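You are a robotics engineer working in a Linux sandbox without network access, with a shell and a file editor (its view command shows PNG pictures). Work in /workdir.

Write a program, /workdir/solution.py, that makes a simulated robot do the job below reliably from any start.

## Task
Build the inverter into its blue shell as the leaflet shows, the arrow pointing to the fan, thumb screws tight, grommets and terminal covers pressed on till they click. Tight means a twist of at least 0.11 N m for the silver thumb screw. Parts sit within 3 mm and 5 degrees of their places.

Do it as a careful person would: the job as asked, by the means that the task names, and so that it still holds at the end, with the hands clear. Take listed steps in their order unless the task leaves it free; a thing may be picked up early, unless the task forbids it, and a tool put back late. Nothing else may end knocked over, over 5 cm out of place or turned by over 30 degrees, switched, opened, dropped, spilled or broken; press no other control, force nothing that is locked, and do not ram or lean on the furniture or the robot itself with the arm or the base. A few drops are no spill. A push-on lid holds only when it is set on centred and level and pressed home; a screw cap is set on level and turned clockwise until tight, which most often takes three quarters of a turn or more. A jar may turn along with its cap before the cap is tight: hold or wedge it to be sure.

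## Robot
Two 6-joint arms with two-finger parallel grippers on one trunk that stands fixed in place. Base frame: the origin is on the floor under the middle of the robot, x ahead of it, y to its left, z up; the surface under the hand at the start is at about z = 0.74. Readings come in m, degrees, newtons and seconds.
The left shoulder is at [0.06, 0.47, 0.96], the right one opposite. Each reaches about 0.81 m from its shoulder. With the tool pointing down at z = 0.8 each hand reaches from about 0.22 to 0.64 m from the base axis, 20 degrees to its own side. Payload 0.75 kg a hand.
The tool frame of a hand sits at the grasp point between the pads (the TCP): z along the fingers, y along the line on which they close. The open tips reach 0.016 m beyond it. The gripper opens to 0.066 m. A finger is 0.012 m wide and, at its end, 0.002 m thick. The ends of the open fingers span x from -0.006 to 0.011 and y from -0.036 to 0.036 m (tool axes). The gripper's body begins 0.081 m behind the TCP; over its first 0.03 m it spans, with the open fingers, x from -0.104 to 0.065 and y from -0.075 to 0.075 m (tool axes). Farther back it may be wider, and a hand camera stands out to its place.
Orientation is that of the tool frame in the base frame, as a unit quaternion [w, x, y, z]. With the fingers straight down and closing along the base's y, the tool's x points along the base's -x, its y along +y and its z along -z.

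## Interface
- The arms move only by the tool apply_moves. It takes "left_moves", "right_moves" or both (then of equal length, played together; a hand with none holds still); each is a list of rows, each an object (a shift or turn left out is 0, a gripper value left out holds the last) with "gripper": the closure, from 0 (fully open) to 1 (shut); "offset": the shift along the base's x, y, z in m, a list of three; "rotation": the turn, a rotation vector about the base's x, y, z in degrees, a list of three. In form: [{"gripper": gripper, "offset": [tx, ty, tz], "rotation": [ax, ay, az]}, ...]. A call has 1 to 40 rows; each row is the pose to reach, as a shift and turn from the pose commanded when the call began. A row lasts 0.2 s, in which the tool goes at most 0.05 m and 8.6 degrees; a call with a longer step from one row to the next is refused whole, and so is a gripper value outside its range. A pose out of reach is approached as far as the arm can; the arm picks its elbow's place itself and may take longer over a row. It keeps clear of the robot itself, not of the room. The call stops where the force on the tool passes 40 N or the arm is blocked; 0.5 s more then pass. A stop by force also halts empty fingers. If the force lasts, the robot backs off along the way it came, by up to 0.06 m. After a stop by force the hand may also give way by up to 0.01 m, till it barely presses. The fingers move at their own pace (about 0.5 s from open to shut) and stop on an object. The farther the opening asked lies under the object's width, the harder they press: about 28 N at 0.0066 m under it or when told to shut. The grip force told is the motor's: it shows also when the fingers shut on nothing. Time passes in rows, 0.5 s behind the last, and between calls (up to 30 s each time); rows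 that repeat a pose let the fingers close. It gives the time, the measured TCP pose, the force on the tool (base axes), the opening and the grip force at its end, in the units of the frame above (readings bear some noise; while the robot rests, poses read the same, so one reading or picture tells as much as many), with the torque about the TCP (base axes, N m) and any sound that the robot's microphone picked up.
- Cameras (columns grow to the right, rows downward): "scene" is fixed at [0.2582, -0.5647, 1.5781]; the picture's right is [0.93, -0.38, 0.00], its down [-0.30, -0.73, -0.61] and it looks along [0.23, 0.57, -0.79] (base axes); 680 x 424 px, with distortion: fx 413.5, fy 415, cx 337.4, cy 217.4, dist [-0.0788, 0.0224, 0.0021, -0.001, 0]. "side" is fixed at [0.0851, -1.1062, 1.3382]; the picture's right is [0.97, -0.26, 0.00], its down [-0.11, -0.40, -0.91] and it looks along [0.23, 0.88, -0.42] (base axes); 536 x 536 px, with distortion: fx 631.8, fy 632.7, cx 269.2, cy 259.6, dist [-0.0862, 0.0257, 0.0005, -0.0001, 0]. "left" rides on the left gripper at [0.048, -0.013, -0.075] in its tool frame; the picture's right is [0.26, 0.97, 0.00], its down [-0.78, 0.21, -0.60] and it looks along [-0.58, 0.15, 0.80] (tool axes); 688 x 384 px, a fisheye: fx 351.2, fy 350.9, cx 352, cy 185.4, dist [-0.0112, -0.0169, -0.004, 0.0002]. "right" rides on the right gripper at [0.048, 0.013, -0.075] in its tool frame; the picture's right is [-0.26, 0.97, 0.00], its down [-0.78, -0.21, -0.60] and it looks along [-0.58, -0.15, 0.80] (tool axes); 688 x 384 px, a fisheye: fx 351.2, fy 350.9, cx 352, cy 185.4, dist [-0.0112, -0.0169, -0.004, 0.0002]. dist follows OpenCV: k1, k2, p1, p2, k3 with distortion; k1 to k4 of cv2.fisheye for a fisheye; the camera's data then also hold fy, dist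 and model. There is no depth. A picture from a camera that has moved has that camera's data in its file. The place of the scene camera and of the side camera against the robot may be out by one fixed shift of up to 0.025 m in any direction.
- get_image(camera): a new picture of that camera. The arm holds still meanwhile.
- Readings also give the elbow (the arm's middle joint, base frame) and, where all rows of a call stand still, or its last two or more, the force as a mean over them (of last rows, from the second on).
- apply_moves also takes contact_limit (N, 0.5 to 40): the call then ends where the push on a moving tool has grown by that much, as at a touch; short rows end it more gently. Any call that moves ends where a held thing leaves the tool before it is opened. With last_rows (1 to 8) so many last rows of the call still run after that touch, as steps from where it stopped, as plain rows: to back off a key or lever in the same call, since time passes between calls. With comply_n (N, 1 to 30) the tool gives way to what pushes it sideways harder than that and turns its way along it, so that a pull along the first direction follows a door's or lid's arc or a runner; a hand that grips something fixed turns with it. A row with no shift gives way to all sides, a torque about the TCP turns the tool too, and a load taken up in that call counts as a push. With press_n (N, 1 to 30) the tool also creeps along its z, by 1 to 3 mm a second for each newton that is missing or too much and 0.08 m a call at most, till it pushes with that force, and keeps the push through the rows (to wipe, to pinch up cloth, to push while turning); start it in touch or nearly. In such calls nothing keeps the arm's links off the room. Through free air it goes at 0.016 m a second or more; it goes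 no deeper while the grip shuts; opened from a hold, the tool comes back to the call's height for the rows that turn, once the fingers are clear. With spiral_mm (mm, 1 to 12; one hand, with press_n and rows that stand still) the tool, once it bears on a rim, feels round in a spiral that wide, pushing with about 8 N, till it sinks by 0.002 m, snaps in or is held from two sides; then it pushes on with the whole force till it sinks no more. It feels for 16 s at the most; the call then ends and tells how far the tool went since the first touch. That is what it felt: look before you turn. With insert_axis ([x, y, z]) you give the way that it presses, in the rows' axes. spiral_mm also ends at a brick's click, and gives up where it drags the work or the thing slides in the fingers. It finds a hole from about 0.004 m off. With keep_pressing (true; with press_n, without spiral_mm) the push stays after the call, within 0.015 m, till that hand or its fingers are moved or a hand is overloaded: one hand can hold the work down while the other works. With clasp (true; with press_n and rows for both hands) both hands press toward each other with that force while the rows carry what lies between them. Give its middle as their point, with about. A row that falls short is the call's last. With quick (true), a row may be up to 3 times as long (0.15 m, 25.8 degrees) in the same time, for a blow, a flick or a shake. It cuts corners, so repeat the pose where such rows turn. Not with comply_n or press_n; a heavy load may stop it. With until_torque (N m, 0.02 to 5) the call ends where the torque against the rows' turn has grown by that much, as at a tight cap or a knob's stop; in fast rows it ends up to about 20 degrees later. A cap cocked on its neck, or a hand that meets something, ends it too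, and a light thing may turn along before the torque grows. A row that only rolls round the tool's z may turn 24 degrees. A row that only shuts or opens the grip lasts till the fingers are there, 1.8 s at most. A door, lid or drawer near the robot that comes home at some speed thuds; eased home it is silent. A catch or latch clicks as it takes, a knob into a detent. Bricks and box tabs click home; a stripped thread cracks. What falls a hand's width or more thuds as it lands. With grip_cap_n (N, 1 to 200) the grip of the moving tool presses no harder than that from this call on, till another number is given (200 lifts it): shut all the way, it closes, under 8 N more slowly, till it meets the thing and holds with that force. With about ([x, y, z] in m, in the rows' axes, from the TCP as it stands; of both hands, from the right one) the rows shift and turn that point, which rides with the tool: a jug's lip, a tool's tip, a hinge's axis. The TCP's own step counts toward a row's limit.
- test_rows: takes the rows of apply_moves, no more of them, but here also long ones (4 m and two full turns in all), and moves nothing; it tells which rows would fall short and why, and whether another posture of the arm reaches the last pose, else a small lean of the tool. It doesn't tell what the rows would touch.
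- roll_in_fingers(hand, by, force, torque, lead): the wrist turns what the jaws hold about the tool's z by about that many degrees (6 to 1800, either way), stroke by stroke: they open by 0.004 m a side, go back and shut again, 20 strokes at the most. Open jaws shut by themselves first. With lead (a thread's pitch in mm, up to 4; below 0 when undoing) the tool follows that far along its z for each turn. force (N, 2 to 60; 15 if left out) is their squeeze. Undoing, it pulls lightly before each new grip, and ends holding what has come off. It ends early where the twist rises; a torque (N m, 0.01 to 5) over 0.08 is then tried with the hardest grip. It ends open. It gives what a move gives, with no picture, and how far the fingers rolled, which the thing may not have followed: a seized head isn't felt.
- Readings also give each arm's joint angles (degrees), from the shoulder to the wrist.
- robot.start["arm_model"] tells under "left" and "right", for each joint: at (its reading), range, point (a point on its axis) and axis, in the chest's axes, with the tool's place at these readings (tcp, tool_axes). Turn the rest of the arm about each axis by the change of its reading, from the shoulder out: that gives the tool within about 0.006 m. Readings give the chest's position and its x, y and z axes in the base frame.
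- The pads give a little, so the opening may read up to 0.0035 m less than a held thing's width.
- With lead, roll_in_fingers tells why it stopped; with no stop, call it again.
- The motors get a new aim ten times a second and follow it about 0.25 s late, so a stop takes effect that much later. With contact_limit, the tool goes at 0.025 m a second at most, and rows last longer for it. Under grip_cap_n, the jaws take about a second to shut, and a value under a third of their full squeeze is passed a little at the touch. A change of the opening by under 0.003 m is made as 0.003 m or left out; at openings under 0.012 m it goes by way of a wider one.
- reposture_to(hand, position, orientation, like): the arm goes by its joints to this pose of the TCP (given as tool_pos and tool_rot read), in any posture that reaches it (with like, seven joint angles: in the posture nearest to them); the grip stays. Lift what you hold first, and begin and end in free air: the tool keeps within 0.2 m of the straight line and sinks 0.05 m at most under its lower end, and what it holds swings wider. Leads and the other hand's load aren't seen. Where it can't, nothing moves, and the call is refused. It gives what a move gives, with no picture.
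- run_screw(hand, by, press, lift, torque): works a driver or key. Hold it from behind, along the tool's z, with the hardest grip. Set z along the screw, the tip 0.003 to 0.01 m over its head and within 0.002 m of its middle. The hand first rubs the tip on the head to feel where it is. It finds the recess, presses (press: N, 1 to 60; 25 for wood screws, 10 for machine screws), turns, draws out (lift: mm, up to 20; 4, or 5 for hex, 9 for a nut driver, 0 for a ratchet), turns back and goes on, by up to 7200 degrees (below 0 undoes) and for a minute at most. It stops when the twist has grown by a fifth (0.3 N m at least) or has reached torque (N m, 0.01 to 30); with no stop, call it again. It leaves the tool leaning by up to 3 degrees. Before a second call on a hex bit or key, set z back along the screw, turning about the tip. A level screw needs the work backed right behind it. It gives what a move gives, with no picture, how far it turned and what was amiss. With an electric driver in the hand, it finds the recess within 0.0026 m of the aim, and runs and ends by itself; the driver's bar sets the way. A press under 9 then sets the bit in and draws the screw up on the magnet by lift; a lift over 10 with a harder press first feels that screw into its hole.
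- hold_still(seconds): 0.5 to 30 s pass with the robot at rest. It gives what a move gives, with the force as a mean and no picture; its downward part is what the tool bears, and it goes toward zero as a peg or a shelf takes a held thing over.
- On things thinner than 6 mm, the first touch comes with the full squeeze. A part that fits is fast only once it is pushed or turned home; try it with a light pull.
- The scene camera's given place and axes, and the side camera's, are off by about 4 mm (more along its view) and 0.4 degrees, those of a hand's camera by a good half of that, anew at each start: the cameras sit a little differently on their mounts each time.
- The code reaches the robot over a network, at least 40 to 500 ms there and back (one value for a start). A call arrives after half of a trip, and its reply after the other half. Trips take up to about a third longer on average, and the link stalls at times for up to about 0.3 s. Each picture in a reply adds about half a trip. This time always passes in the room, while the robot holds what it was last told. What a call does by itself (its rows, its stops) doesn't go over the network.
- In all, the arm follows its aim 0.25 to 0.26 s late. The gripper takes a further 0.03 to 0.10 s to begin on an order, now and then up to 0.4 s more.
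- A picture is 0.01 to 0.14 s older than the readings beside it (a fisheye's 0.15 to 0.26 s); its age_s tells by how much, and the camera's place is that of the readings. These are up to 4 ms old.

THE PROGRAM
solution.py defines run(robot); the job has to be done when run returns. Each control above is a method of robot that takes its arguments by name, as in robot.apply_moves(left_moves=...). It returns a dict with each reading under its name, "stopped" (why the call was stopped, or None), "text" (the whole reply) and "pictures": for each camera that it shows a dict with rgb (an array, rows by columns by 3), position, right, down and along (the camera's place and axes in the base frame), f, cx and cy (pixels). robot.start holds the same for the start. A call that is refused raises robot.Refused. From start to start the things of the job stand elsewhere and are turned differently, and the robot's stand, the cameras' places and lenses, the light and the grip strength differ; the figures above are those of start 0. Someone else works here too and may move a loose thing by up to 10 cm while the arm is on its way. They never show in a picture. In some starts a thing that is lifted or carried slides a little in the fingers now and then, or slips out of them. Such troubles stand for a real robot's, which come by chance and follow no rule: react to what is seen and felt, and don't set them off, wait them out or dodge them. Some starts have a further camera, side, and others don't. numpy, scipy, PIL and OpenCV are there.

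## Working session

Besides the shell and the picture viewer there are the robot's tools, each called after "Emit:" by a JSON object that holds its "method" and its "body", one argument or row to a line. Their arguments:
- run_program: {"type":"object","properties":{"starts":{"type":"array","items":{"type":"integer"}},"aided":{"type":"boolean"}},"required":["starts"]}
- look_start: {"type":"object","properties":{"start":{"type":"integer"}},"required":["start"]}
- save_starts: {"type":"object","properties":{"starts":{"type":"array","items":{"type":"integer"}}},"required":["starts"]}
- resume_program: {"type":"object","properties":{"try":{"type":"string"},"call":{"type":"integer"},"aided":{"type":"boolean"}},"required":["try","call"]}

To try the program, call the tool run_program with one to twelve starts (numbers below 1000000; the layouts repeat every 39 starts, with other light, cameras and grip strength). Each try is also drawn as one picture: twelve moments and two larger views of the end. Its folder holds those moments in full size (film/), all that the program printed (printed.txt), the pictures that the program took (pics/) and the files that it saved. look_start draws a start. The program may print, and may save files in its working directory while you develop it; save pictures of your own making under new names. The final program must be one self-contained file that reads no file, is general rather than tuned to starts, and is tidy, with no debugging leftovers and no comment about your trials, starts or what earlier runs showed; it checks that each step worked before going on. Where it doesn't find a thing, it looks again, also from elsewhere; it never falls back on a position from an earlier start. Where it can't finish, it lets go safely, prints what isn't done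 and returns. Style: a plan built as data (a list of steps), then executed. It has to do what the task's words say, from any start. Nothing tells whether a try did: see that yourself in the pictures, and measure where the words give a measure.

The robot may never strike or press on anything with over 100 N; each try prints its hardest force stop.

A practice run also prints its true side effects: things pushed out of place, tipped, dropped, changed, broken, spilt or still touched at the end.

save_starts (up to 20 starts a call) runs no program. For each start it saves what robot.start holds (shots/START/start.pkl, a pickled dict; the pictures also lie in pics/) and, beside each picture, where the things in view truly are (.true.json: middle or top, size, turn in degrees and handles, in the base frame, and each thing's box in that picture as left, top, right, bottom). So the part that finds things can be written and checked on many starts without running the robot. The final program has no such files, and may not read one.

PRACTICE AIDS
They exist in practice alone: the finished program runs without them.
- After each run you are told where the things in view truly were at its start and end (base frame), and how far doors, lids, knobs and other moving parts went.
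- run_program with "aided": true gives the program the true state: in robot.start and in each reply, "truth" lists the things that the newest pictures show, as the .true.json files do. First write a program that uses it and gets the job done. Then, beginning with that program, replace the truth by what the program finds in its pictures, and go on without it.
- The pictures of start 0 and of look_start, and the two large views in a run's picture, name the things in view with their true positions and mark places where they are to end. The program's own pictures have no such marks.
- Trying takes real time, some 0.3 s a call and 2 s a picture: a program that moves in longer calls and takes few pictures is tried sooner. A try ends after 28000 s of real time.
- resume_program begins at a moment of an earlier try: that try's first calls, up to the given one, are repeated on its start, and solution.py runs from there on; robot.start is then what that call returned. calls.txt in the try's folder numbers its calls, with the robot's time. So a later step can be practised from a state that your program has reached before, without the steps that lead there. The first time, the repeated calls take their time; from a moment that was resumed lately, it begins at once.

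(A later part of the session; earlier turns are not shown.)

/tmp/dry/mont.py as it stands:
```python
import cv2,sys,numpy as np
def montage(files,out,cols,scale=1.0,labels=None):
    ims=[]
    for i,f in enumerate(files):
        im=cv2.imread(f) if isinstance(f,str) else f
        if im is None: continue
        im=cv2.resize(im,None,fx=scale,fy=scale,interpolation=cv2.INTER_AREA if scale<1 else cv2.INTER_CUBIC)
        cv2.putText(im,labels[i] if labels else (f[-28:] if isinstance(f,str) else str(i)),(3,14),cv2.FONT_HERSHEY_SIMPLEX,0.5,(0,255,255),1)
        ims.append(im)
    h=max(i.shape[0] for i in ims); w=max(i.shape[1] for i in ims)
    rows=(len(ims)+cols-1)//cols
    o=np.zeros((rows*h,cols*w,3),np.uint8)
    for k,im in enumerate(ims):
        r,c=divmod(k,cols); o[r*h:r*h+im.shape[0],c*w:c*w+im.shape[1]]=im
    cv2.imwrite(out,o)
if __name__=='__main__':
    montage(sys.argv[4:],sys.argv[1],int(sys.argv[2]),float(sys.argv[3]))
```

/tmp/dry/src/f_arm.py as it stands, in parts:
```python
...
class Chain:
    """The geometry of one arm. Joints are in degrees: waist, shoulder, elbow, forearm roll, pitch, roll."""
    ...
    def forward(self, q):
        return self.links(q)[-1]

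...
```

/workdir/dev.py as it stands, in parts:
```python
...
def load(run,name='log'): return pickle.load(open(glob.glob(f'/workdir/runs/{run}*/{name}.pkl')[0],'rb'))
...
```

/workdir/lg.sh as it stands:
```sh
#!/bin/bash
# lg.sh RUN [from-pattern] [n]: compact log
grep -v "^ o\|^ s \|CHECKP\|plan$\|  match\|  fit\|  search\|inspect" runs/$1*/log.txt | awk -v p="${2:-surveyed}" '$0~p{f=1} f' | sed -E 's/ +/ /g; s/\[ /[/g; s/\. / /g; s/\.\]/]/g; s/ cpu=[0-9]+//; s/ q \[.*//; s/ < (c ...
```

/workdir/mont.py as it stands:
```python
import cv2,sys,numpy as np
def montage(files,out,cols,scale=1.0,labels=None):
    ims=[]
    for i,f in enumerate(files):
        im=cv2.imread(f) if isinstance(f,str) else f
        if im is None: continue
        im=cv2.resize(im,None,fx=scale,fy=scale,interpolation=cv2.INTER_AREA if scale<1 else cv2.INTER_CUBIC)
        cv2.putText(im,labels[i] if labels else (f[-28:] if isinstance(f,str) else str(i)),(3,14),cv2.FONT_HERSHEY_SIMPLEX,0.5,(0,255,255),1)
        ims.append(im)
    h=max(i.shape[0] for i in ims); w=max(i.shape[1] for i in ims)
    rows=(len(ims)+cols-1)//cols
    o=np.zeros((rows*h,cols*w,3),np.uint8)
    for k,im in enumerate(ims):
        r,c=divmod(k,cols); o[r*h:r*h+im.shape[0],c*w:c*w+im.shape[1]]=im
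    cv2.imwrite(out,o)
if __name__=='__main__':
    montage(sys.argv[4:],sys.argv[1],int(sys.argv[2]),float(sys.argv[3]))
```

View /workdir/v/see.png

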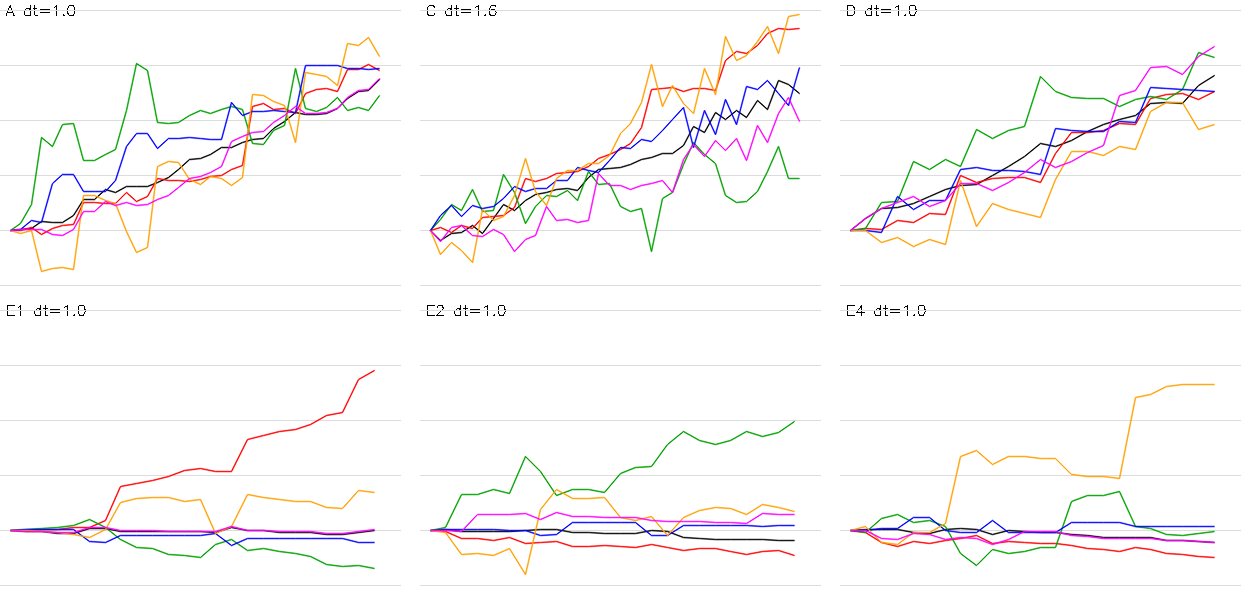

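```bash
cd /workdir && cat > /tmp/p2.py <<'E'
import pickle,glob,numpy as np
from dev import *
np.set_printoptions(precision=2,suppress=True,linewidth=200)
d=pickle.load(open(sorted(glob.glob('runs/*/dead.pkl'))[-1],'rb')); c=Chain('left')
for k,n in (('A',16),('E4',14)):
    D=np.array(d[k]); print(k); T0=c.forward(D[0,6:12])
    for r in D[:n]: print((r[18:24]-D[0,18:24]).round(1),(r[6:12]-r[18:24]),(c.forward(r[6:12])-T0)[:3,3]*1e3,r[12:15],r[15:18])
E
PYTHONPATH=. python /tmp/p2.py
```

```text
Traceback (most recent call last):
  File "/tmp/p2.py", line 2, in <module>
    from dev import *
  File "/workdir/dev.py", line 3, in <module>
    for _f in sorted(glob.glob('/workdir/src/*.py')): exec(compile(open(_f).read(),_f,'exec'))
                                                      ~~~~^^^^^^^^^^^^^^^^^^^^^^^^^^^^^^^^^^^^
  File "/workdir/src/a_geom.py", line 7, in <module>
    import cv2
ModuleNotFoundError: No module named 'cv2'
```

```bash
cd /workdir && rm p2.py && cat src/l_ways.py && W=170 ./lg.sh 032_start2 "t=1160" 300 | grep -v "inhand\|^ head\|^ entered" | cut -d: -f2- | awk '/wind/{w++; if(w>0 && w<14) {print; next} else next} {print}' | head -48
```

```text
# ---------------------------------------------------------------- choosing grasps, and sites at which to change them

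Entry = namedtuple("Entry", "heights hover lead slack")  # where a part may catch on its way in, and how true its `lead` must be there
Site = namedtuple("Site", "T fee host entry rest seat", defaults=[None])  # T: a part's pose there; fee: the cost of a stop there on the way
Leg = namedtuple("Leg", "thing arm grasp pick site place")  # pick, place: the part's poses, spun to suit the grasp
FLAT_ENTRY = Entry((0.0,), 0.03, np.eye(4), (3, 3, 1.2, 1.5, 1.5, 8))
SCREW_TIP, SCREW_SLACK = shift(z=-0.0175), (0.35, 0.35, 1.2, 1.5, 1.5, 9)


class Floor(Chart):
    """How much free bench there is round each spot."""

    def __init__(self, scenery):
        super().__init__((0.52, 0, TABLE), (0.42, 0.7), 2 * MM)
        free = np.pad(np.ones(np.subtract(self.points.shape[:2], 2), np.uint8), 1)
        for shape, T in scenery:
            for solid in shape.solids:
                cv2.fillConvexPoly(free, cv2.convexHull(self.cells(apply(T, solid.corners))[:, ::-1].round().astype(np.int32)), 0)
        self.room = cv2.distanceTransform(free, cv2.DIST_L2, 5) * self.step

    def clearance(self, shape, poses):
        """How far a shape keeps from all else in each of many poses."""
        found = []
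        for some in np.array_split(poses, 1 + len(poses) // 1000):
            cells = self.cells(shape.footprint @ some[:, :2, :3].transpose(0, 2, 1) + some[:, None, :2, 3]) + 0.5
            found.append(self.room.ravel()[np.ravel_multi_index(cells.astype(int).T, self.room.shape, "clip")].min(axis=0))
        return np.concatenate(found)


def level_poses(xs, ys, yaws):
    poses = np.tile([flat(0, 0, yaw) for yaw in yaws], (len(xs), len(ys), 1, 1, 1))
    poses[..., 0, 3], poses[..., 1, 3] = xs[:, None, None], ys[:, None]
    return poses.reshape(-1, 4, 4)


def reach_costs(cell, grasps, poses):
    """What it costs to work at each pose of a part, for each arm and each grasp."""
    tools = poses[..., None, :, :] @ np.array([g.T for g in grasps])
    tools[..., 2, 3] += 0.025
    leaning = (np.arccos(np.clip(-tools[..., 2, 2], -1, 1)) / 1.0) ** 2 + np.array([g.cost for g in grasps]) / 2
    return np.stack([effort(arm, tools) + leaning for arm in cell.arms], axis=-2)


def steepness(grasp):
    return round(angle_between(grasp.T[:3, 2], -Z))


def crowding(grasp, at, scenery, out=0.025 * Z):
    """The cost of what stands near the open hand on a part at a pose, and on its ways from there; infinite if it touches."""
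    T, (jaws, body) = at @ grasp.T, hand(grasp.opening)
    least = 0.006
    for away in (0 * Z, out / 3, out, -0.008 * T[:3, 2], -0.02 * T[:3, 2], -0.04 * T[:3, 2]):
        least = room([jaws], pose(away) @ T, scenery, least)
        if least < 0.0005:
            return np.inf
    behind = room([body], T, scenery, 0.012)
    return np.inf if behind < 0 else ((0.006 - least) / 0.005) ** 2 + ((0.012 - behind) / 0.012) ** 2


def roomy(kind, seat):
    """Where the open hand must have room on a part that is built in. The liner is let go with the fingers nearly shut."""
    return shift(z=0.03) @ seat if kind is LINER else seat


def resting_sites(cell, things):
    """Where a part may be put down for a while: on the free bench, and a screw in the strip."""
    kind, sites = things[0].kind, []
    moving = cell.riders(things[0]) if len(things) == 1 else ()
    floor = Floor(cell.scenery(moving) + cell.bounds)
    tipped = kind.small and kind is not SCREW and any(t.rest and t.rest.lying for t in things)
    for rest in [] if kind in (FAN, OUTLET) else kind.rests[:1 + tipped]:
        yaws = [0] if rest.turns == 1 else range(0, 360 if rest.lying else 360 // kind.sides, 30)
        apart = 0.035 if rest.lying else 0.025
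        poses = level_poses(np.arange(0.225, 0.66, apart), np.arange(-0.4, 0.41, apart), yaws) @ rest.T
        sites += [Site(T, 2 + max(0, 1 - free / 0.05) + rest.lying, cell.bench, FLAT_ENTRY, rest)
                  for T, free in zip(poses, floor.clearance(kind.shape, poses)) if free > 0.012]
    for x, radius in STRIP_HOLES if kind is SCREW else ():
        height = 0.0215 if radius < 3 else 0.0185
        T = cell.one(STRIP).pose @ shift(x * MM, 0, height)
        if all(norm((t.pose - T)[:2, 3]) > 0.012 for t in cell.things if t.kind.small):
            sites.append(Site(T, 1 if radius < 3 else 2.5, cell.one(STRIP), Entry((0.0315 - height,), 0.02, SCREW_TIP, SCREW_SLACK), kind.rests[1]))
    return sites


class Relay:
    """The ways by which the hands may get one of some like parts from where it lies to other sites, in one leg or more.

    `cost` has a row for each pose at each site, the parts' own sites first, and a column for each arm and grasp.
    """

    def __init__(self, cell, things, sites, steepest=90, rough=False):
        self.cell, self.things, self.kind = cell, things, things[0].kind
        self.sites = [Site(t.pose, np.inf, None, None, t.rest) for t in things] + sites
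        self.grasps, self.vetted = self.kind.rough_grasps if rough else self.kind.grasps, set()
        like = {lying: self.kind.alike(np.eye(4), lying) for lying in (False, True)}
        poses = [site.T @ like[bool(site.rest and site.rest.lying)] for site in self.sites]
        counts = [len(p) for p in poses]
        self.poses, self.first = np.vstack(poses), np.cumsum([0] + counts[:-1])
        self.site = np.repeat(np.arange(len(counts)), counts)
        self.fees = np.array([site.fee for site in self.sites])
        cost = reach_costs(cell, self.grasps, self.poses)
        for k, grasp in enumerate(self.grasps):
            corners = apply(grasp.T, np.vstack([shape.hull for shape, _ in hand(grasp.opening)]))
            cost[(self.poses[:, 2, :3] @ corners.T).min(axis=1) + self.poses[:, 2, 3] < TABLE - 0.0006, :, k] = np.inf
            if steepness(grasp) > steepest:
                cost[np.repeat([site.rest is None for site in self.sites], counts), :, k] = np.inf
        self.cost = cost

    def vet(self, row, k):
        """Count in what stands in the way of a grasp at a row's pose. Tells whether that had not been done yet."""
        if (row, k) in self.vetted:
            return False
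        self.vetted.add((row, k))
        index, at = self.site[row], self.poses[row]
        site, thing = self.sites[index], self.things[min(index, len(self.things) - 1)]
        scenery = self.cell.scenery(self.cell.riders(thing) if site.host is None or len(self.things) == 1 else ())
        at, out = (roomy(self.kind, at), at[:3, 2]) if site.rest is None else (at, Z)
        self.cost[row, :, k] += crowding(self.grasps[k], at, scenery, self.kind.rise * out)
        return True

    def spread(self):
        """The least costs of getting a part to each row and into each grasp, and whence it comes in each case."""
        cost = self.cost.reshape(len(self.poses), -1)
        at = np.where(np.arange(len(self.sites)) < len(self.things), 0.0, np.inf)
        for _ in range(4):
            taking = at[self.site, None] + cost
            source, held = taking.argmin(axis=0), taking.min(axis=0)
            leaving = held + cost
            column, arrived = leaving.argmin(axis=1), leaving.min(axis=1)
            at = np.minimum(at, np.minimum.reduceat(arrived, self.first) + self.fees)
        return arrived, column, held, source

    def holds(self, vetted):
        """What it costs to have a part in each arm's hand in each grasp."""
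        for row, k in np.argwhere(np.isfinite(self.cost[self.site < len(self.things)]).any(axis=1)) if vetted else ():
            self.vet(row, k)
        return self.spread()[2].reshape(2, -1)

    def way(self, prices):
        """The cost and the legs of the best way to a site, given a price for ending at each."""
        prices = np.r_[np.full(len(self.things), np.inf), prices][self.site]
        for _ in range(1500):
            arrived, column, _, source = self.spread()
            row = (arrived + prices).argmin()
            total, legs = (arrived + prices)[row], []
            while np.isfinite(total) and (not legs or self.site[legs[0][0]] >= len(self.things)):
                if legs:
                    rows = np.flatnonzero(self.site == self.site[legs[0][0]])
                    row = rows[arrived[rows].argmin()]
                legs.insert(0, (source[column[row]], row, *divmod(column[row], len(self.grasps))))
            if not any([self.vet(row, k) for start, end, _, k in legs for row in (start, end)]):
                return total, [Leg(self.things[self.site[legs[0][0]]], self.cell.arms[arm], self.grasps[k], self.poses[start],
                                   self.sites[self.site[end]], self.poses[end]) for start, end, arm, k in legs]
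        return np.inf, []
== t=1160 c=692 take scr0[614 398 747] y178 t90 left tilt 45 w 14.8
 shut 13.4 [-0.1 0 -0.1 -0.1 -0.4 -0.2] scr0[614 399 747] y-2 t90 true[616 395 747] y180 t90
== t=1187 c=705 bring scr0 to strip [308 106.2 761.5]
 entered 0.010000000000000002 [2 -0.3 6.8 0.2 -0.1 -0.4] F [0.3 -0.6 -1.9] gap 13.3
 sunk True [-0.8 1 -1.1 -0.2 0 0.1] F [-0.2 0.4 -1.1] gap 13.3
 result scr0 True [-0.9 -0 -0.2 -0.9 0 0 ] true[311 103 755] y45 t2 case true[455 0 769] y91 t0
== t=1211 c=719 take scr0[309 106 755] y150 t1 left tilt 0 w 14.8
 shut 13.4 [0.1 -1.3 1 -0.3 -0.3 0.3] scr0[309 106 755] y60 t1 true[311 103 755] y45 t2
== t=1233 c=730 bring scr0 to seat [488.8 106.3 809.2]
 entered 0.01 [-0.1 0.2 10.5 -0.9 0.9 -0.3] F [-0.7 0.4 0 ] gap 13.3
 sunk True [-1 0.5 6.5 0.4 0.1 0.3] F [0.5 -0.5 0 ] gap 13.3
 wind 280 -0.01 0.02 0.08 -0.02 -0.02 0.02 0.00 -0.01 gap 13.3 F [-9.4 7.6 -0.2]
 head [0.1 0 3.5] true[490 102 807] y-15 t0
 wind 280 0.00 0.04 0.04 0.08 -0.01 0.04 -0.02 0.05 gap 13.3 F [-7.1 4.2 -1.1]
 head [0.1 0.1 3.3] true[488 103 806] y68 t0
 wind 280 0.01 0.04 0.06 0.06 0.00 0.06 0.03 0.02 gap 13.4 F [-2.3 1.3 0.2]
 head [0 -0.1 3.4] true[487 104 806] y148 t0
 wind 280 -0.01 0.03 0.05 0.04 0.00 0.04 0.03 0.05 gap 13.3 F [-5.8 4.6 -0.4]
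 head [0.1 -0.2 3.5] true[484 105 805] y-133 t0
 wind 280 0.01 0.08 0.06 0.05 0.01 0.06 0.02 0.01 gap 13.4 F [2 -1.5 3.3]
 head [-1.1 -3.7 1.5] true[481 106 805] y-49 t0
 wind 280 0.02 0.06 0.07 0.02 0.06 -0.01 0.01 0.01 gap 13.5 F [-1.2 0.5 0.7]
 head [-1.1 -3.7 1.3] true[481 106 804] y32 t0
 wind 280 -0.02 0.11 gap 13.3 F [-2.2 0.2 0.9]
 head [-0.7 -3.6 2 ] true[480 106 804] y-8 t0
 wind 28 -0.01 0.06 0.06 0.07 0.07 0.01 0.04 -0.01 gap 12.1 F [2.1 -0.7 0.4]
 head [-2.9 -0.6 2.8] true[480 106 804] y-26 t0
 wind 280 0.03 0.02 0.05 0.07 0.03 0.05 0.04 0.06 gap 13.4 F [-1.1 -0.1 0.3]
 head [-2.4 1.1 0.7] true[482 111 803] y53 t0
 wind 280 -0.01 0.07 0.08 0.04 0.04 0.00 0.01 0.01 gap 13.3 F [1.9 -1.2 1.1]
 head [-2.9 1.2 0.2] true[481 112 803] y134 t0
 wind 280 0.01 0.02 0.05 0.05 0.17 gap 13.3 F [2.2 -5.3 1.4]
 head [-1.9 1.3 1.2] true[480 114 803] y-16 t0
 wind 28 -0.02 0.09 0.14 0.18 0.19 0.18 0.20 0.18 gap 13.3 F [-0.1 -0.8 1.9]
 head [-1.9 1.4 1.4] true[480 115 803] y-33 t0
 wind 28 0.03 0.13 0.16 0.07 0.11 0.06 0.16 0.20 gap 13.3 F [7 -7.8 2.1]
 head [-2 1.4 1.3] true[479 116 803] y-37 t0
 result scr0 True [-2.8 0.2 1.2 -3.3 -2 0 ] true[479 116 803] y-42 t0 case true[450 12 769] y95 t0
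== t=1590 c=968 take scr2[279 148 747] y-128 t90 left tilt 90 w 14.8
 shut 13.5 [0.8 -0.9 -0.8 -0.1 -0.3 0.3] scr2[279 150 747] y47 t90 true[281 147 747] y-41 t90
== t=1608 c=977 bring scr2 to bench [610 405 747.4]
 entered 0.0 [-3.7 1.9 -0.8 -0.1 0.6 -0.1] F [-4.3 0.6 -1.4] gap 13.5
 sunk True [-1.9 0.8 -0.7 0.2 -0 0.1] F [-8.8 1.3 -0.5] gap 13.5
== t=1626 c=988 seek scr2
 -> scr2[609 402 747] y165 t90 true[609 396 747] y180 t90
== t=1631 c=992 take scr2[609 402 747] y165 t90 left tilt 55 w 14.8 q None
 TROUBLE ("a place is out of the left arm's reach",) @ reach < travel < close_in < pick < shift_part < fetch
== t=1640 c=995 take scr2[609 403 747] y165 t90 left tilt 55 w 14.8 q None
```

```bash
cd /workdir && wc -l src/*.py && cat src/h_arm.py src/i_cell.py
```

```text
   124 src/a_geom.py
   112 src/b_model.py
   124 src/c_view.py
    96 src/d_fit.py
   257 src/e_parts.py
    58 src/f_arm.py
   162 src/g_world.py
   233 src/h_arm.py
   177 src/i_cell.py
   142 src/j_find.py
   119 src/k_survey.py
   156 src/l_ways.py
   177 src/m_stance.py
   257 src/n_skill.py
   213 src/o_fit.py
    53 src/p_plan.py
    65 src/q_run.py
  2525 total


# ---------------------------------------------------------------- driving an arm

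STIFFNESS = np.array([2.4, 4.6, 4.0, 0.7, 2.3, 0.15])  # N m for each degree
JUMP = np.array([0.18, 0.2, 0.3, 0.25, 0.45, 0.35])  # degrees by which each joint slips as it breaks free
CHANCE = np.random.default_rng(0)


class Arm:
    """One arm. `q` is where its joints are read, `aim` where they were told to go, `tool` where the fingers truly are."""

    def __init__(self, robot, side, belief):
        self.robot, self.side, self.chain = robot, side, Chain(side)
        self.joints = Joints(belief, self.chain, np.delete(robot.start[side + "_joint angles"], 2))
        self.tool = Frame(belief, self.joints, np.eye(4), doubt(0.8, 0.3))
        self.clicked = self.busy = False
        self.read(robot.start)
        mount = inv(self.chain.forward(self.q)) @ View(robot.start["pictures"][side]).T
        self.camera = Frame(belief, self.tool, mount, doubt([2.5, 2.5, 4.0], 0.25))
        self.aim, self.aim_known = self.q.copy(), False
        self.bias, self.drag = np.zeros(6), np.zeros(6)
        self.load = self.leg = self.partner = None
        self.greys, self.clockwise = [], self.chain.sense * np.eye(6)[5]

    @property
    def q(self):
        return self.joints.q

    def read(self, reply):
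        self.reply = reply
        self.clicked |= any(line.startswith("heard") and ("snap" in line or "click" in line) for line in reply["text"].splitlines())
        self.gap = reply[self.side + "_finger_gap"] / MM
        self.force, self.moment = (np.array(reply[self.side + key]) for key in ("_contact_force", "_moment"))
        w, x, y, z = reply[self.side + "_tool_rot"]
        self.note(pose(reply[self.side + "_tool_pos"], Rotation.from_quat([x, y, z, w]).as_matrix()),
                  np.delete(reply[self.side + "_joint angles"], 2))

    def note(self, T, q):
        """Take in the tool's pose as read. What the offsets leave unexplained fades as the posture changes."""
        for _ in range(2):
            J = self.chain.jacobian(q) / np.array([1e-4] * 3 + [1e-3] * 3)[:, None]
            now = self.chain.forward(q)
            miss = np.r_[(T - now)[:3, 3] / 1e-4, now[:3, :3] @ twist(inv(now) @ T)[3:] / 1e-3]
            q = q + np.linalg.solve(J.T @ J + np.eye(6) / 0.1 ** 2, J.T @ miss)
        moved = norm((q - self.q) * (1, 1, 1, 0.5, 0.5, 0.3))
        kept = np.exp(-moved / 40)
        self.tool.T = untwist(kept * twist(self.tool.T))
        self.tool.loosen((1 - kept ** 2) * doubt(0.9, 0.35) + min(1.0, moved) * doubt(0.12, 0.05), kept)
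        self.joints.q = q

    def joints_for_all(self, poses):
        """The readings at which the fingers truly have each of these poses; NaN where they cannot."""
        return self.chain.inverse(poses @ inv(self.tool.T)) - self.joints.offset

    def joints_for(self, T):
        q = self.joints_for_all(T)
        return None if np.isnan(q[0]) else q

    def reach(self, T):
        q = self.joints_for(T)
        if q is None:
            raise Trouble("a place is out of the %s arm's reach" % self.side)
        return q

    def pose_at(self, q):
        return self.chain.forward(q + self.joints.offset) @ self.tool.T

    # ---- moving

    def lead(self, q, strain):
        """The aim that holds joints at q against weight, with a share of each one's friction (-1 to 1) taken up."""
        sag, friction = lag(self.chain, q)
        return q - sag - self.bias + (friction + self.drag) * strain

    def aims_for(self, path):
        """The aims that take the joints along a path, and leave them at its end with no strain."""
        aims, q, strain = [], self.q, np.zeros(6)
        for goal in path:
            strain, q = np.clip(strain + (goal - q) / 0.1, -1, 1), goal
            aims.append(self.lead(goal, strain))
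        return aims + [aims[-1], self.lead(q, 0)]

    def rows_for(self, aims):
        first, rows = self.chain.forward(self.aim), []
        for T in map(self.chain.forward, aims):
            rows.append({"offset": (T - first)[:3, 3].tolist(), "rotation": np.degrees(twist(T @ inv(first))[3:]).tolist()})
        return rows

    def play(self, aims, gap=None, **options):
        """Send joint aims as rows, splitting those that are too long."""
        steps = []
        for a, b in zip([self.aim] + list(aims), aims):
            metres, degrees = gap_between(self.chain.forward(a), self.chain.forward(b))
            rows = max(metres / 0.046, degrees / 8.0) if (a - b)[:5].any() else abs(a - b)[5] / 22.0
            steps += list(np.linspace(a, b, 2 + int(rows))[1:])
        while steps:
            now, steps = steps[:40], steps[40:]
            rows = self.rows_for(now)
            if gap is not None:
                rows = [dict(row, gripper=float(np.clip(1 - gap / FINGER_TRAVEL, 0, 1))) for row in rows]
            self.read(self.robot.apply_moves(**{self.side + "_moves": rows}, **options))
            self.aim = np.array(now[-1])
            hitch = self.reply["stopped"] or "hand out of reach" in self.reply["text"] and "kept back by the robot's own limits"
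            if hitch:
                for arm in (self, self.partner):
                    arm.read(self.reply)
                    arm.aim, arm.aim_known = arm.lead(arm.q, 0), False
                raise Stopped("the %s hand was %s" % (self.side, hitch))

    def relax(self):
        """Stay here, and press on nothing."""
        self.play([self.lead(self.q, 0)] * 2)

    def unload(self):
        self.load, self.busy, self.bias, self.drag = None, False, np.zeros(6), np.zeros(6)

    @property
    def touches(self):
        """Whether something bears the hand up. Of the force's parts, only the vertical one is told well enough."""
        return self.force[2] > 7

    def steer(self, path, gap=None, free=True):
        """Take the joints along a path. In free air, what they fall short by is allowed for from then on."""
        start = self.q
        self.play(self.aims_for(path), gap)
        miss, late = self.q - path[-1], path[-1] - ([start] + list(path))[len(path) // 2]
        if free and np.abs(miss).max() > 4:
            self.aim_known, self.bias = False, np.zeros(6)
            raise Stopped("the %s hand has not got where it was sent" % self.side)
        if free and not self.touches:
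            sure = (np.abs(late) > 0.3) & (late * (path[-1] - start) > 0)
            self.bias += np.where(sure, np.where(np.abs(miss) > 0.4, 0.8, 0.35) * miss, 0)

    def line(self, goal, pace=0.025):
        """Joints along the straight line to a pose, slowing towards its end."""
        start = self.tool.pose
        metres, degrees = gap_between(start, goal)
        whole = left = max(metres, degrees * 4 * MM, 0.1 * MM)
        path = []
        while left > 0:
            left = max(0.0, left - np.clip(0.45 * left, 0.8 * MM, pace))
            path.append(self.reach(blend(start, goal, 1 - left / whole)))
        return path

    def glide(self, goal, gap=None, pace=0.025, free=True):
        self.steer(self.line(goal, pace), gap, free)

    def draw_back(self, distance):
        self.glide(self.tool.pose @ shift(z=-distance), pace=0.012, free=False)

    def leverage(self, spot):
        """The twist of a frame on the tool for each degree of each joint, and the joint that best moves it along its z."""
        J = adjoint(inv(self.tool.T @ spot)) @ self.joints.slope()[:, self.joints.slot]
        return J, max((0, 1, 2, 4), key=lambda j: abs(unit(J[:3, j])[2]))

    def nudge(self, step):
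        """Move joints by a little, and learn from how far they got."""
        goal, way = self.q + step, np.sign(step)
        count = int(np.clip(np.abs(step).max() / 0.25, 1, 5))
        self.play([self.lead(q, way) for q in np.linspace(self.q, goal, count + 1)[1:]] + [self.lead(goal, way), self.lead(goal, 0)])
        miss = np.clip(self.q - goal, -1, 1) * np.abs(way) * (not self.touches)
        self.bias += 0.35 * miss
        self.drag = np.clip(self.drag - 0.25 * miss * way, -0.15, 0.8)

    def settle(self, goal, spot, slack, short=0.0, tries=10):
        """Bring a frame on the tool to `short` above its goal, on the arc by which `advance` goes there.

        `slack` is the miss that will do, in mm and degrees. Joints slip by jumps, so this takes some tries.
        Returns the miss that is left, in units of the slack.
        """
        scale = np.r_[np.array(slack[:3]) * MM, np.radians(slack[3:])]
        for k in range(tries + 1):
            J, joint = self.leverage(spot)
            slide = np.eye(6) - np.outer(J[:, joint] / J[2, joint] * (1, 1, 0, 1, 1, 1), np.eye(6)[2]) * (short > 0)
            miss = (slide @ twist(inv(self.tool.pose @ spot) @ goal) + (0, 0, short, 0, 0, 0)) / scale
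            if np.abs(miss).max() < 1 + 0.1 * k or k == tries or self.touches:
                return np.abs(miss).max()
            J = slide @ J / scale[:, None]
            moving = CHANCE.random((3000, 6)) < 0.5
            A = J * moving[:, None]
            steps = np.linalg.solve(A.transpose(0, 2, 1) @ A + 0.3 * np.eye(6), (miss @ A)[..., None])[..., 0]
            steps += moving * CHANCE.normal(size=steps.shape) * JUMP * CHANCE.random((len(steps), 1))
            steps[np.abs(steps) < 0.7 * JUMP] = 0
            cost = ((miss - steps @ J.T) ** 2).sum(axis=1) + (steps != 0) @ (0.2 * JUMP * np.linalg.norm(J, axis=0)) ** 2
            self.nudge(steps[np.argmin(cost + 0.3 * (steps ** 2).sum(axis=1) + 1e3 * ~steps.any(axis=1))])

    def advance(self, spot, distance):
        """Move a frame on the tool down its z by one joint alone, which keeps it truest."""
        J, joint = self.leverage(spot)
        self.play(self.aims_for(np.linspace(self.q, self.q - np.eye(6)[joint] * distance / J[2, joint], 4)[1:]))

    def swing_to(self, q):
        """Go to joints through free air by an absolute order, after which the aim is known."""
        aim = self.lead(q, np.clip((q - self.q) / 0.5, -1, 1))
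        T = self.chain.forward(aim)
        x, y, z, w = Rotation.from_matrix(T[:3, :3]).as_quat()
        self.read(self.robot.reposture_to(hand=self.side, position=T[:3, 3].tolist(), orientation=[w, x, y, z],
                                          like=np.insert(aim, 2, 0).tolist()))
        self.aim, self.aim_known = aim, True

    def grip(self, gap, **options):
        """Open or shut the fingers to a gap in mm."""
        self.play([self.aim] * 2, gap, **options)

    def yielding(self, force, point):
        """By how many degrees the aims must lead the joints for a force (base axes) at a point of the tool (tool axes)."""
        J = np.degrees(self.chain.jacobian(self.q + self.joints.offset))
        return J.T @ np.r_[force, np.cross(self.tool.pose[:3, :3] @ point, force)] / STIFFNESS

    # ---- seeing

    def take(self, picture):
        """A picture of this hand's camera, placed as well as is known, with the fingers masked."""
        view = View(picture, self.greys)
        view.arm, view.reply, view.q = self, self.reply, self.q
        view.frame, view.T = self.camera, self.camera.pose
        width, height = view.size
        rays = view.rays(np.stack(np.meshgrid(np.arange(1, width, 3), np.arange(1, height, 3)), -1))
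        own = self.camera.T
        hidden = (fingers(round(self.gap * 2) / 2).cast(own[:3, 3], rays @ own[:3, :3].T)[1] >= 0) | (rays[:, 2] < 0.5)
        hidden = cv2.resize(hidden.reshape((height + 1) // 3, -1).astype(np.uint8), (width, height), interpolation=cv2.INTER_NEAREST)
        view.clear = 1 - cv2.dilate(hidden, np.ones((5, 5), np.uint8))
        return view

    def picture(self):
        return self.robot.get_image(camera=self.side)["pictures"][self.side]

    def sight_fingers(self, picture):
        """Find how the camera sits on the hand from the open fingers in its picture. Tells whether they were seen."""
        view = View(picture)
        view.frame = self.camera
        return measure(view, self.tool, fingers(round(self.gap * 2) / 2), floor=doubt(0.1, 0.1), least=0.3)[1]


# ---------------------------------------------------------------- the robot at its bench

EASY = np.array([30, 10, 80, 0, 80, 0])
PARKED = np.array([8, -14, 121, 0, 73, 0])
SLIP = carried(pose(PINCH), doubt([2.5, 0.3, 2.5], [1, 8, 1]))  # how a held part may slide, in the tool frame
GAZES = np.array([turn(Z, b) @ turn(Y, 180 - s) @ turn(Z, r) for s in (8, 20, 32, 44) for b in range(0, 360, 20) for r in range(0, 360, 20)])


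def hand(gap):
    return [(fingers(round(gap)), np.eye(4)), (HAND_BODY, np.eye(4))]


def room(pieces, T, scenery, far=0.01):
    """How far the pieces (shapes and their poses in a frame at T) keep from the scenery, up to `far`."""
    for (shape, own), (other, there) in itertools.product(pieces, scenery):
        if far > -0.01:
            far = min(far, separation(shape, T @ own, other, there, max(far, 0.0)))
    return far


def headroom(pieces, T):
    """How far the pieces keep above the bench."""
    return min(apply(T @ own, shape.corners)[:, 2].min() for shape, own in pieces) - TABLE


def effort(arm, T):
    """How much harder than at ease it is for an arm to work at each of many tool poses; infinite where it cannot."""
    _, _, elbow, twisted, pitch, roll = np.moveaxis(arm.joints_for_all(T), -1, 0)
    over = np.maximum(0, [(48 - elbow) / 20, (elbow - 145) / 15, (35 - pitch) / 18, (pitch - 105) / 12,
                          (abs(twisted) - 45) / 45, (abs(roll) - 130) / 25])
    motor = T[..., :3, :] @ (-0.11, 0, -0.116, 1)
    on_deck = (motor[..., 0] < 0.22) & (motor[..., 2] < 0.885)
    return np.where((elbow > 22) & (T[..., 2, 2] < -0.35) & ~on_deck, (over ** 2).sum(axis=0), np.inf)


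def spaced(arm, stops):
    """Joints in steps of one row along straight runs between the stops, easing off at both ends."""
    stops = np.array(stops)
    fine = np.vstack([np.linspace(a, b, 8, endpoint=False) for a, b in zip(stops, stops[1:])] + [stops[-1]])
    poses = [arm.chain.forward(q) for q in fine]
    rows = np.cumsum([0] + [max(np.divide(gap_between(a, b), (0.035, 7.0))) + 1e-6 for a, b in zip(poses, poses[1:])])
    marks = np.linspace(0, rows[-1], int(rows[-1]) + 2)[1:]
    marks = np.r_[marks[0] / 3, marks[:-1], marks[-1] - marks[0] * np.array([0.45, 0.15, 0])]
    return list(np.array([np.interp(marks, rows, column) for column in fine.T]).T)


class Cell:
    """The arms, the things, and the ways of the hands between them."""

    def __init__(self, robot):
        self.robot, self.belief, self.things = robot, Belief(), []
        self.bench = Frame(self.belief, None, np.eye(4), doubt(0, 0))
        self.arms = [Arm(robot, side, self.belief) for side in ("left", "right")]
        self.arms[0].partner, self.arms[1].partner = self.arms[::-1]
        self.bounds = []

    def add(self, kind):
        self.things.append(Thing(self.belief, kind))
        return self.things[-1]

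    def all(self, kind):
        return [t for t in self.things if t.kind is kind]

    def one(self, kind):
        return self.all(kind)[0]

    def riders(self, thing):
        """A thing and all that is built into it."""
        return [thing] + [r for t in self.things if t.parent is thing for r in self.riders(t)]

    def scenery(self, without=()):
        """The shapes and poses of all that a hand may run into."""
        return [(t.shape, t.pose) for t in self.things if t not in without and t.pose[2, 3] > 0] + self.bounds[1:] + [(DECK, np.eye(4))]

    # ---- looking

    def observe(self, arm, *doubted):
        """Take a picture and measure the things near the hand in it. The load and the `doubted` may have shifted."""
        view = arm.take(arm.picture())
        self.measure_in(view, self.things, doubted)
        return view

    def measure_in(self, view, things, doubted=()):
        eye, load = view.frame.pose[:3, 3], view.arm.load
        view.fits, view.missed = {}, {}
        for thing in sorted(things, key=lambda t: (t is not load, t not in doubted, -t.shape.radius)):
            ray, size = thing.middle - eye, thing.shape.radius
            if thing.watched and norm(ray) < 0.3 + size and angle_between(ray, view.T[:3, 2]) < 60 + np.degrees(size / norm(ray)):
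                jolt = carried(inv(thing.T), SLIP) if thing is load else thing.play() if thing in doubted or thing.kind is LOWER else None
                least = thing.kind.least + (0.15 if jolt is None and thing.kind.small else 0)
                fit, believed = measure(view, thing, thing.shape, self.screening(thing, eye), least, jolt=jolt)
                (view.fits if believed else view.missed)[thing] = fit

    def screening(self, thing, eye):
        """The things that may stand between the eye and this one."""
        ray, screens = thing.middle - eye, []
        for other in self.things:
            to = other.middle - eye
            aside = norm(to - ray * np.clip(to @ ray / (ray @ ray), 0, 1))
            if other is not thing and other.watched and aside < other.shape.radius + thing.shape.radius:
                screens.append((other.shape, other.pose))
        return screens

    def look_at(self, target, distance, *doubted, unlike=None, arms=None):
        """Observe a point from the easiest free place; with `unlike`, from another side than in that picture."""
        options = []
        for arm in arms or self.arms:
            eyes = pose(target) @ GAZES @ shift(z=-distance)
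            T = eyes @ turn(X, -10) @ inv(arm.camera.T)
            q = arm.joints_for_all(T)
            cost = effort(arm, T) + (np.arccos(-GAZES[:, 2, 2]) / 0.44) ** 2 + (((q - arm.q) / (200, 200, 200, 90, 200, 200)) ** 2).sum(axis=1)
            cost += arm.busy * 1e3 + (self.bounds == []) * 1e3 * np.maximum(0, T[:, 0, 3] - 0.57)
            if unlike is not None:
                cost += 4 * np.maximum(0, 1 - np.linalg.norm(eyes[:, :3, 3] - unlike.T[:3, 3], axis=1) / (0.7 * distance))
            options += [(cost[k], arm, T[k]) for k in np.argsort(cost)[:150] if cost[k] < 100]
        safe = 0.07 if any(thing.lost and thing.shape.high[2] > 0.04 for thing in self.things) else 0.035
        for _, arm, T in sorted(options, key=lambda option: option[0]):
            if headroom(hand(FINGER_TRAVEL), T) > safe and room(hand(FINGER_TRAVEL), T, self.scenery(), 0.02) > 0.015:
                self.travel(arm, T, None if arm.load else FINGER_TRAVEL)
                return self.observe(arm, *doubted)
        raise Blind("there is no place to look from")

    # ---- moving

    def route(self, arm, goal, gap):
        """Joints by which the hand and its load get to a goal through free air."""
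        other = arm.partner
        scenery = self.scenery(self.riders(arm.load) if arm.load else ()) + [(shape, other.tool.pose) for shape, _ in hand(other.gap)]
        pieces = hand(max(gap, arm.gap)) + ([(arm.load.shape, arm.load.T)] if arm.load else [])

        def room_at(q):
            T = arm.pose_at(q)
            return room(pieces, T, scenery, min(0.02, headroom(pieces, T)))

        def raised(q, height):
            T = arm.pose_at(q)
            inward = unit((arm.chain.shoulder - T[:3, 3]) * (1, 1, 0))
            tries = (arm.joints_for(pose(height * (Z + k * inward)) @ T) for k in (0, 0.4, 0.8, -0.6))
            return next((r for r in tries if r is not None and room_at(r) > min(0.012, room_at(q))), q)

        start, best = arm.q, (-1.0, None)
        ends = room_at(start), room_at(goal)
        tops = [arm.pose_at(q)[2, 3] for q in (start, goal)]
        for level, via in [(z, []) for z in (0, 0.83, 0.86, 0.89, 0.93, 0.98)] + [(z, [EASY]) for z in (0.9, 1.0)]:
            stops = [raised(q, level - z) if level > z + 0.01 else q for q, z in zip((start, goal), tops)]
            between = [np.r_[(start + goal)[0] / 2, q[1:3] - 15, q[3:5], (start + goal)[5] / 2] for q in via]
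            path = spaced(arm, [start, stops[0]] + between + [stops[1], goal])
            worst = 1.0
            for k, q in enumerate(path[:-1]):
                need = min(0.015, ends[0] + 0.002 * k, ends[1] + 0.002 * (len(path) - 2 - k)) - MM
                worst = min(worst, room_at(q) - need)
                if worst < best[0]:
                    break
            if worst >= 0:
                return path
            best = max(best, (worst, path), key=lambda pair: pair[0])
        if best[0] < -0.008:
            raise Trouble("the %s hand has no free way" % arm.side)
        return best[1]

    def travel(self, arm, T, gap=None):
        """Take a hand to a pose, round all that is known to be in the way."""
        goal = arm.reach(T)
        if not arm.partner.busy:
            self.park(arm.partner)
        self.go(arm, goal, gap)

    def go(self, arm, goal, gap=None):
        if not arm.aim_known:
            arm.swing_to(arm.q)
        arm.steer(self.route(arm, goal, gap or arm.gap), gap)

    def park(self, arm):
        if np.abs(arm.q - PARKED)[:5].max() > 5:
            self.go(arm, np.r_[PARKED[:5], arm.q[5] / 2])
```

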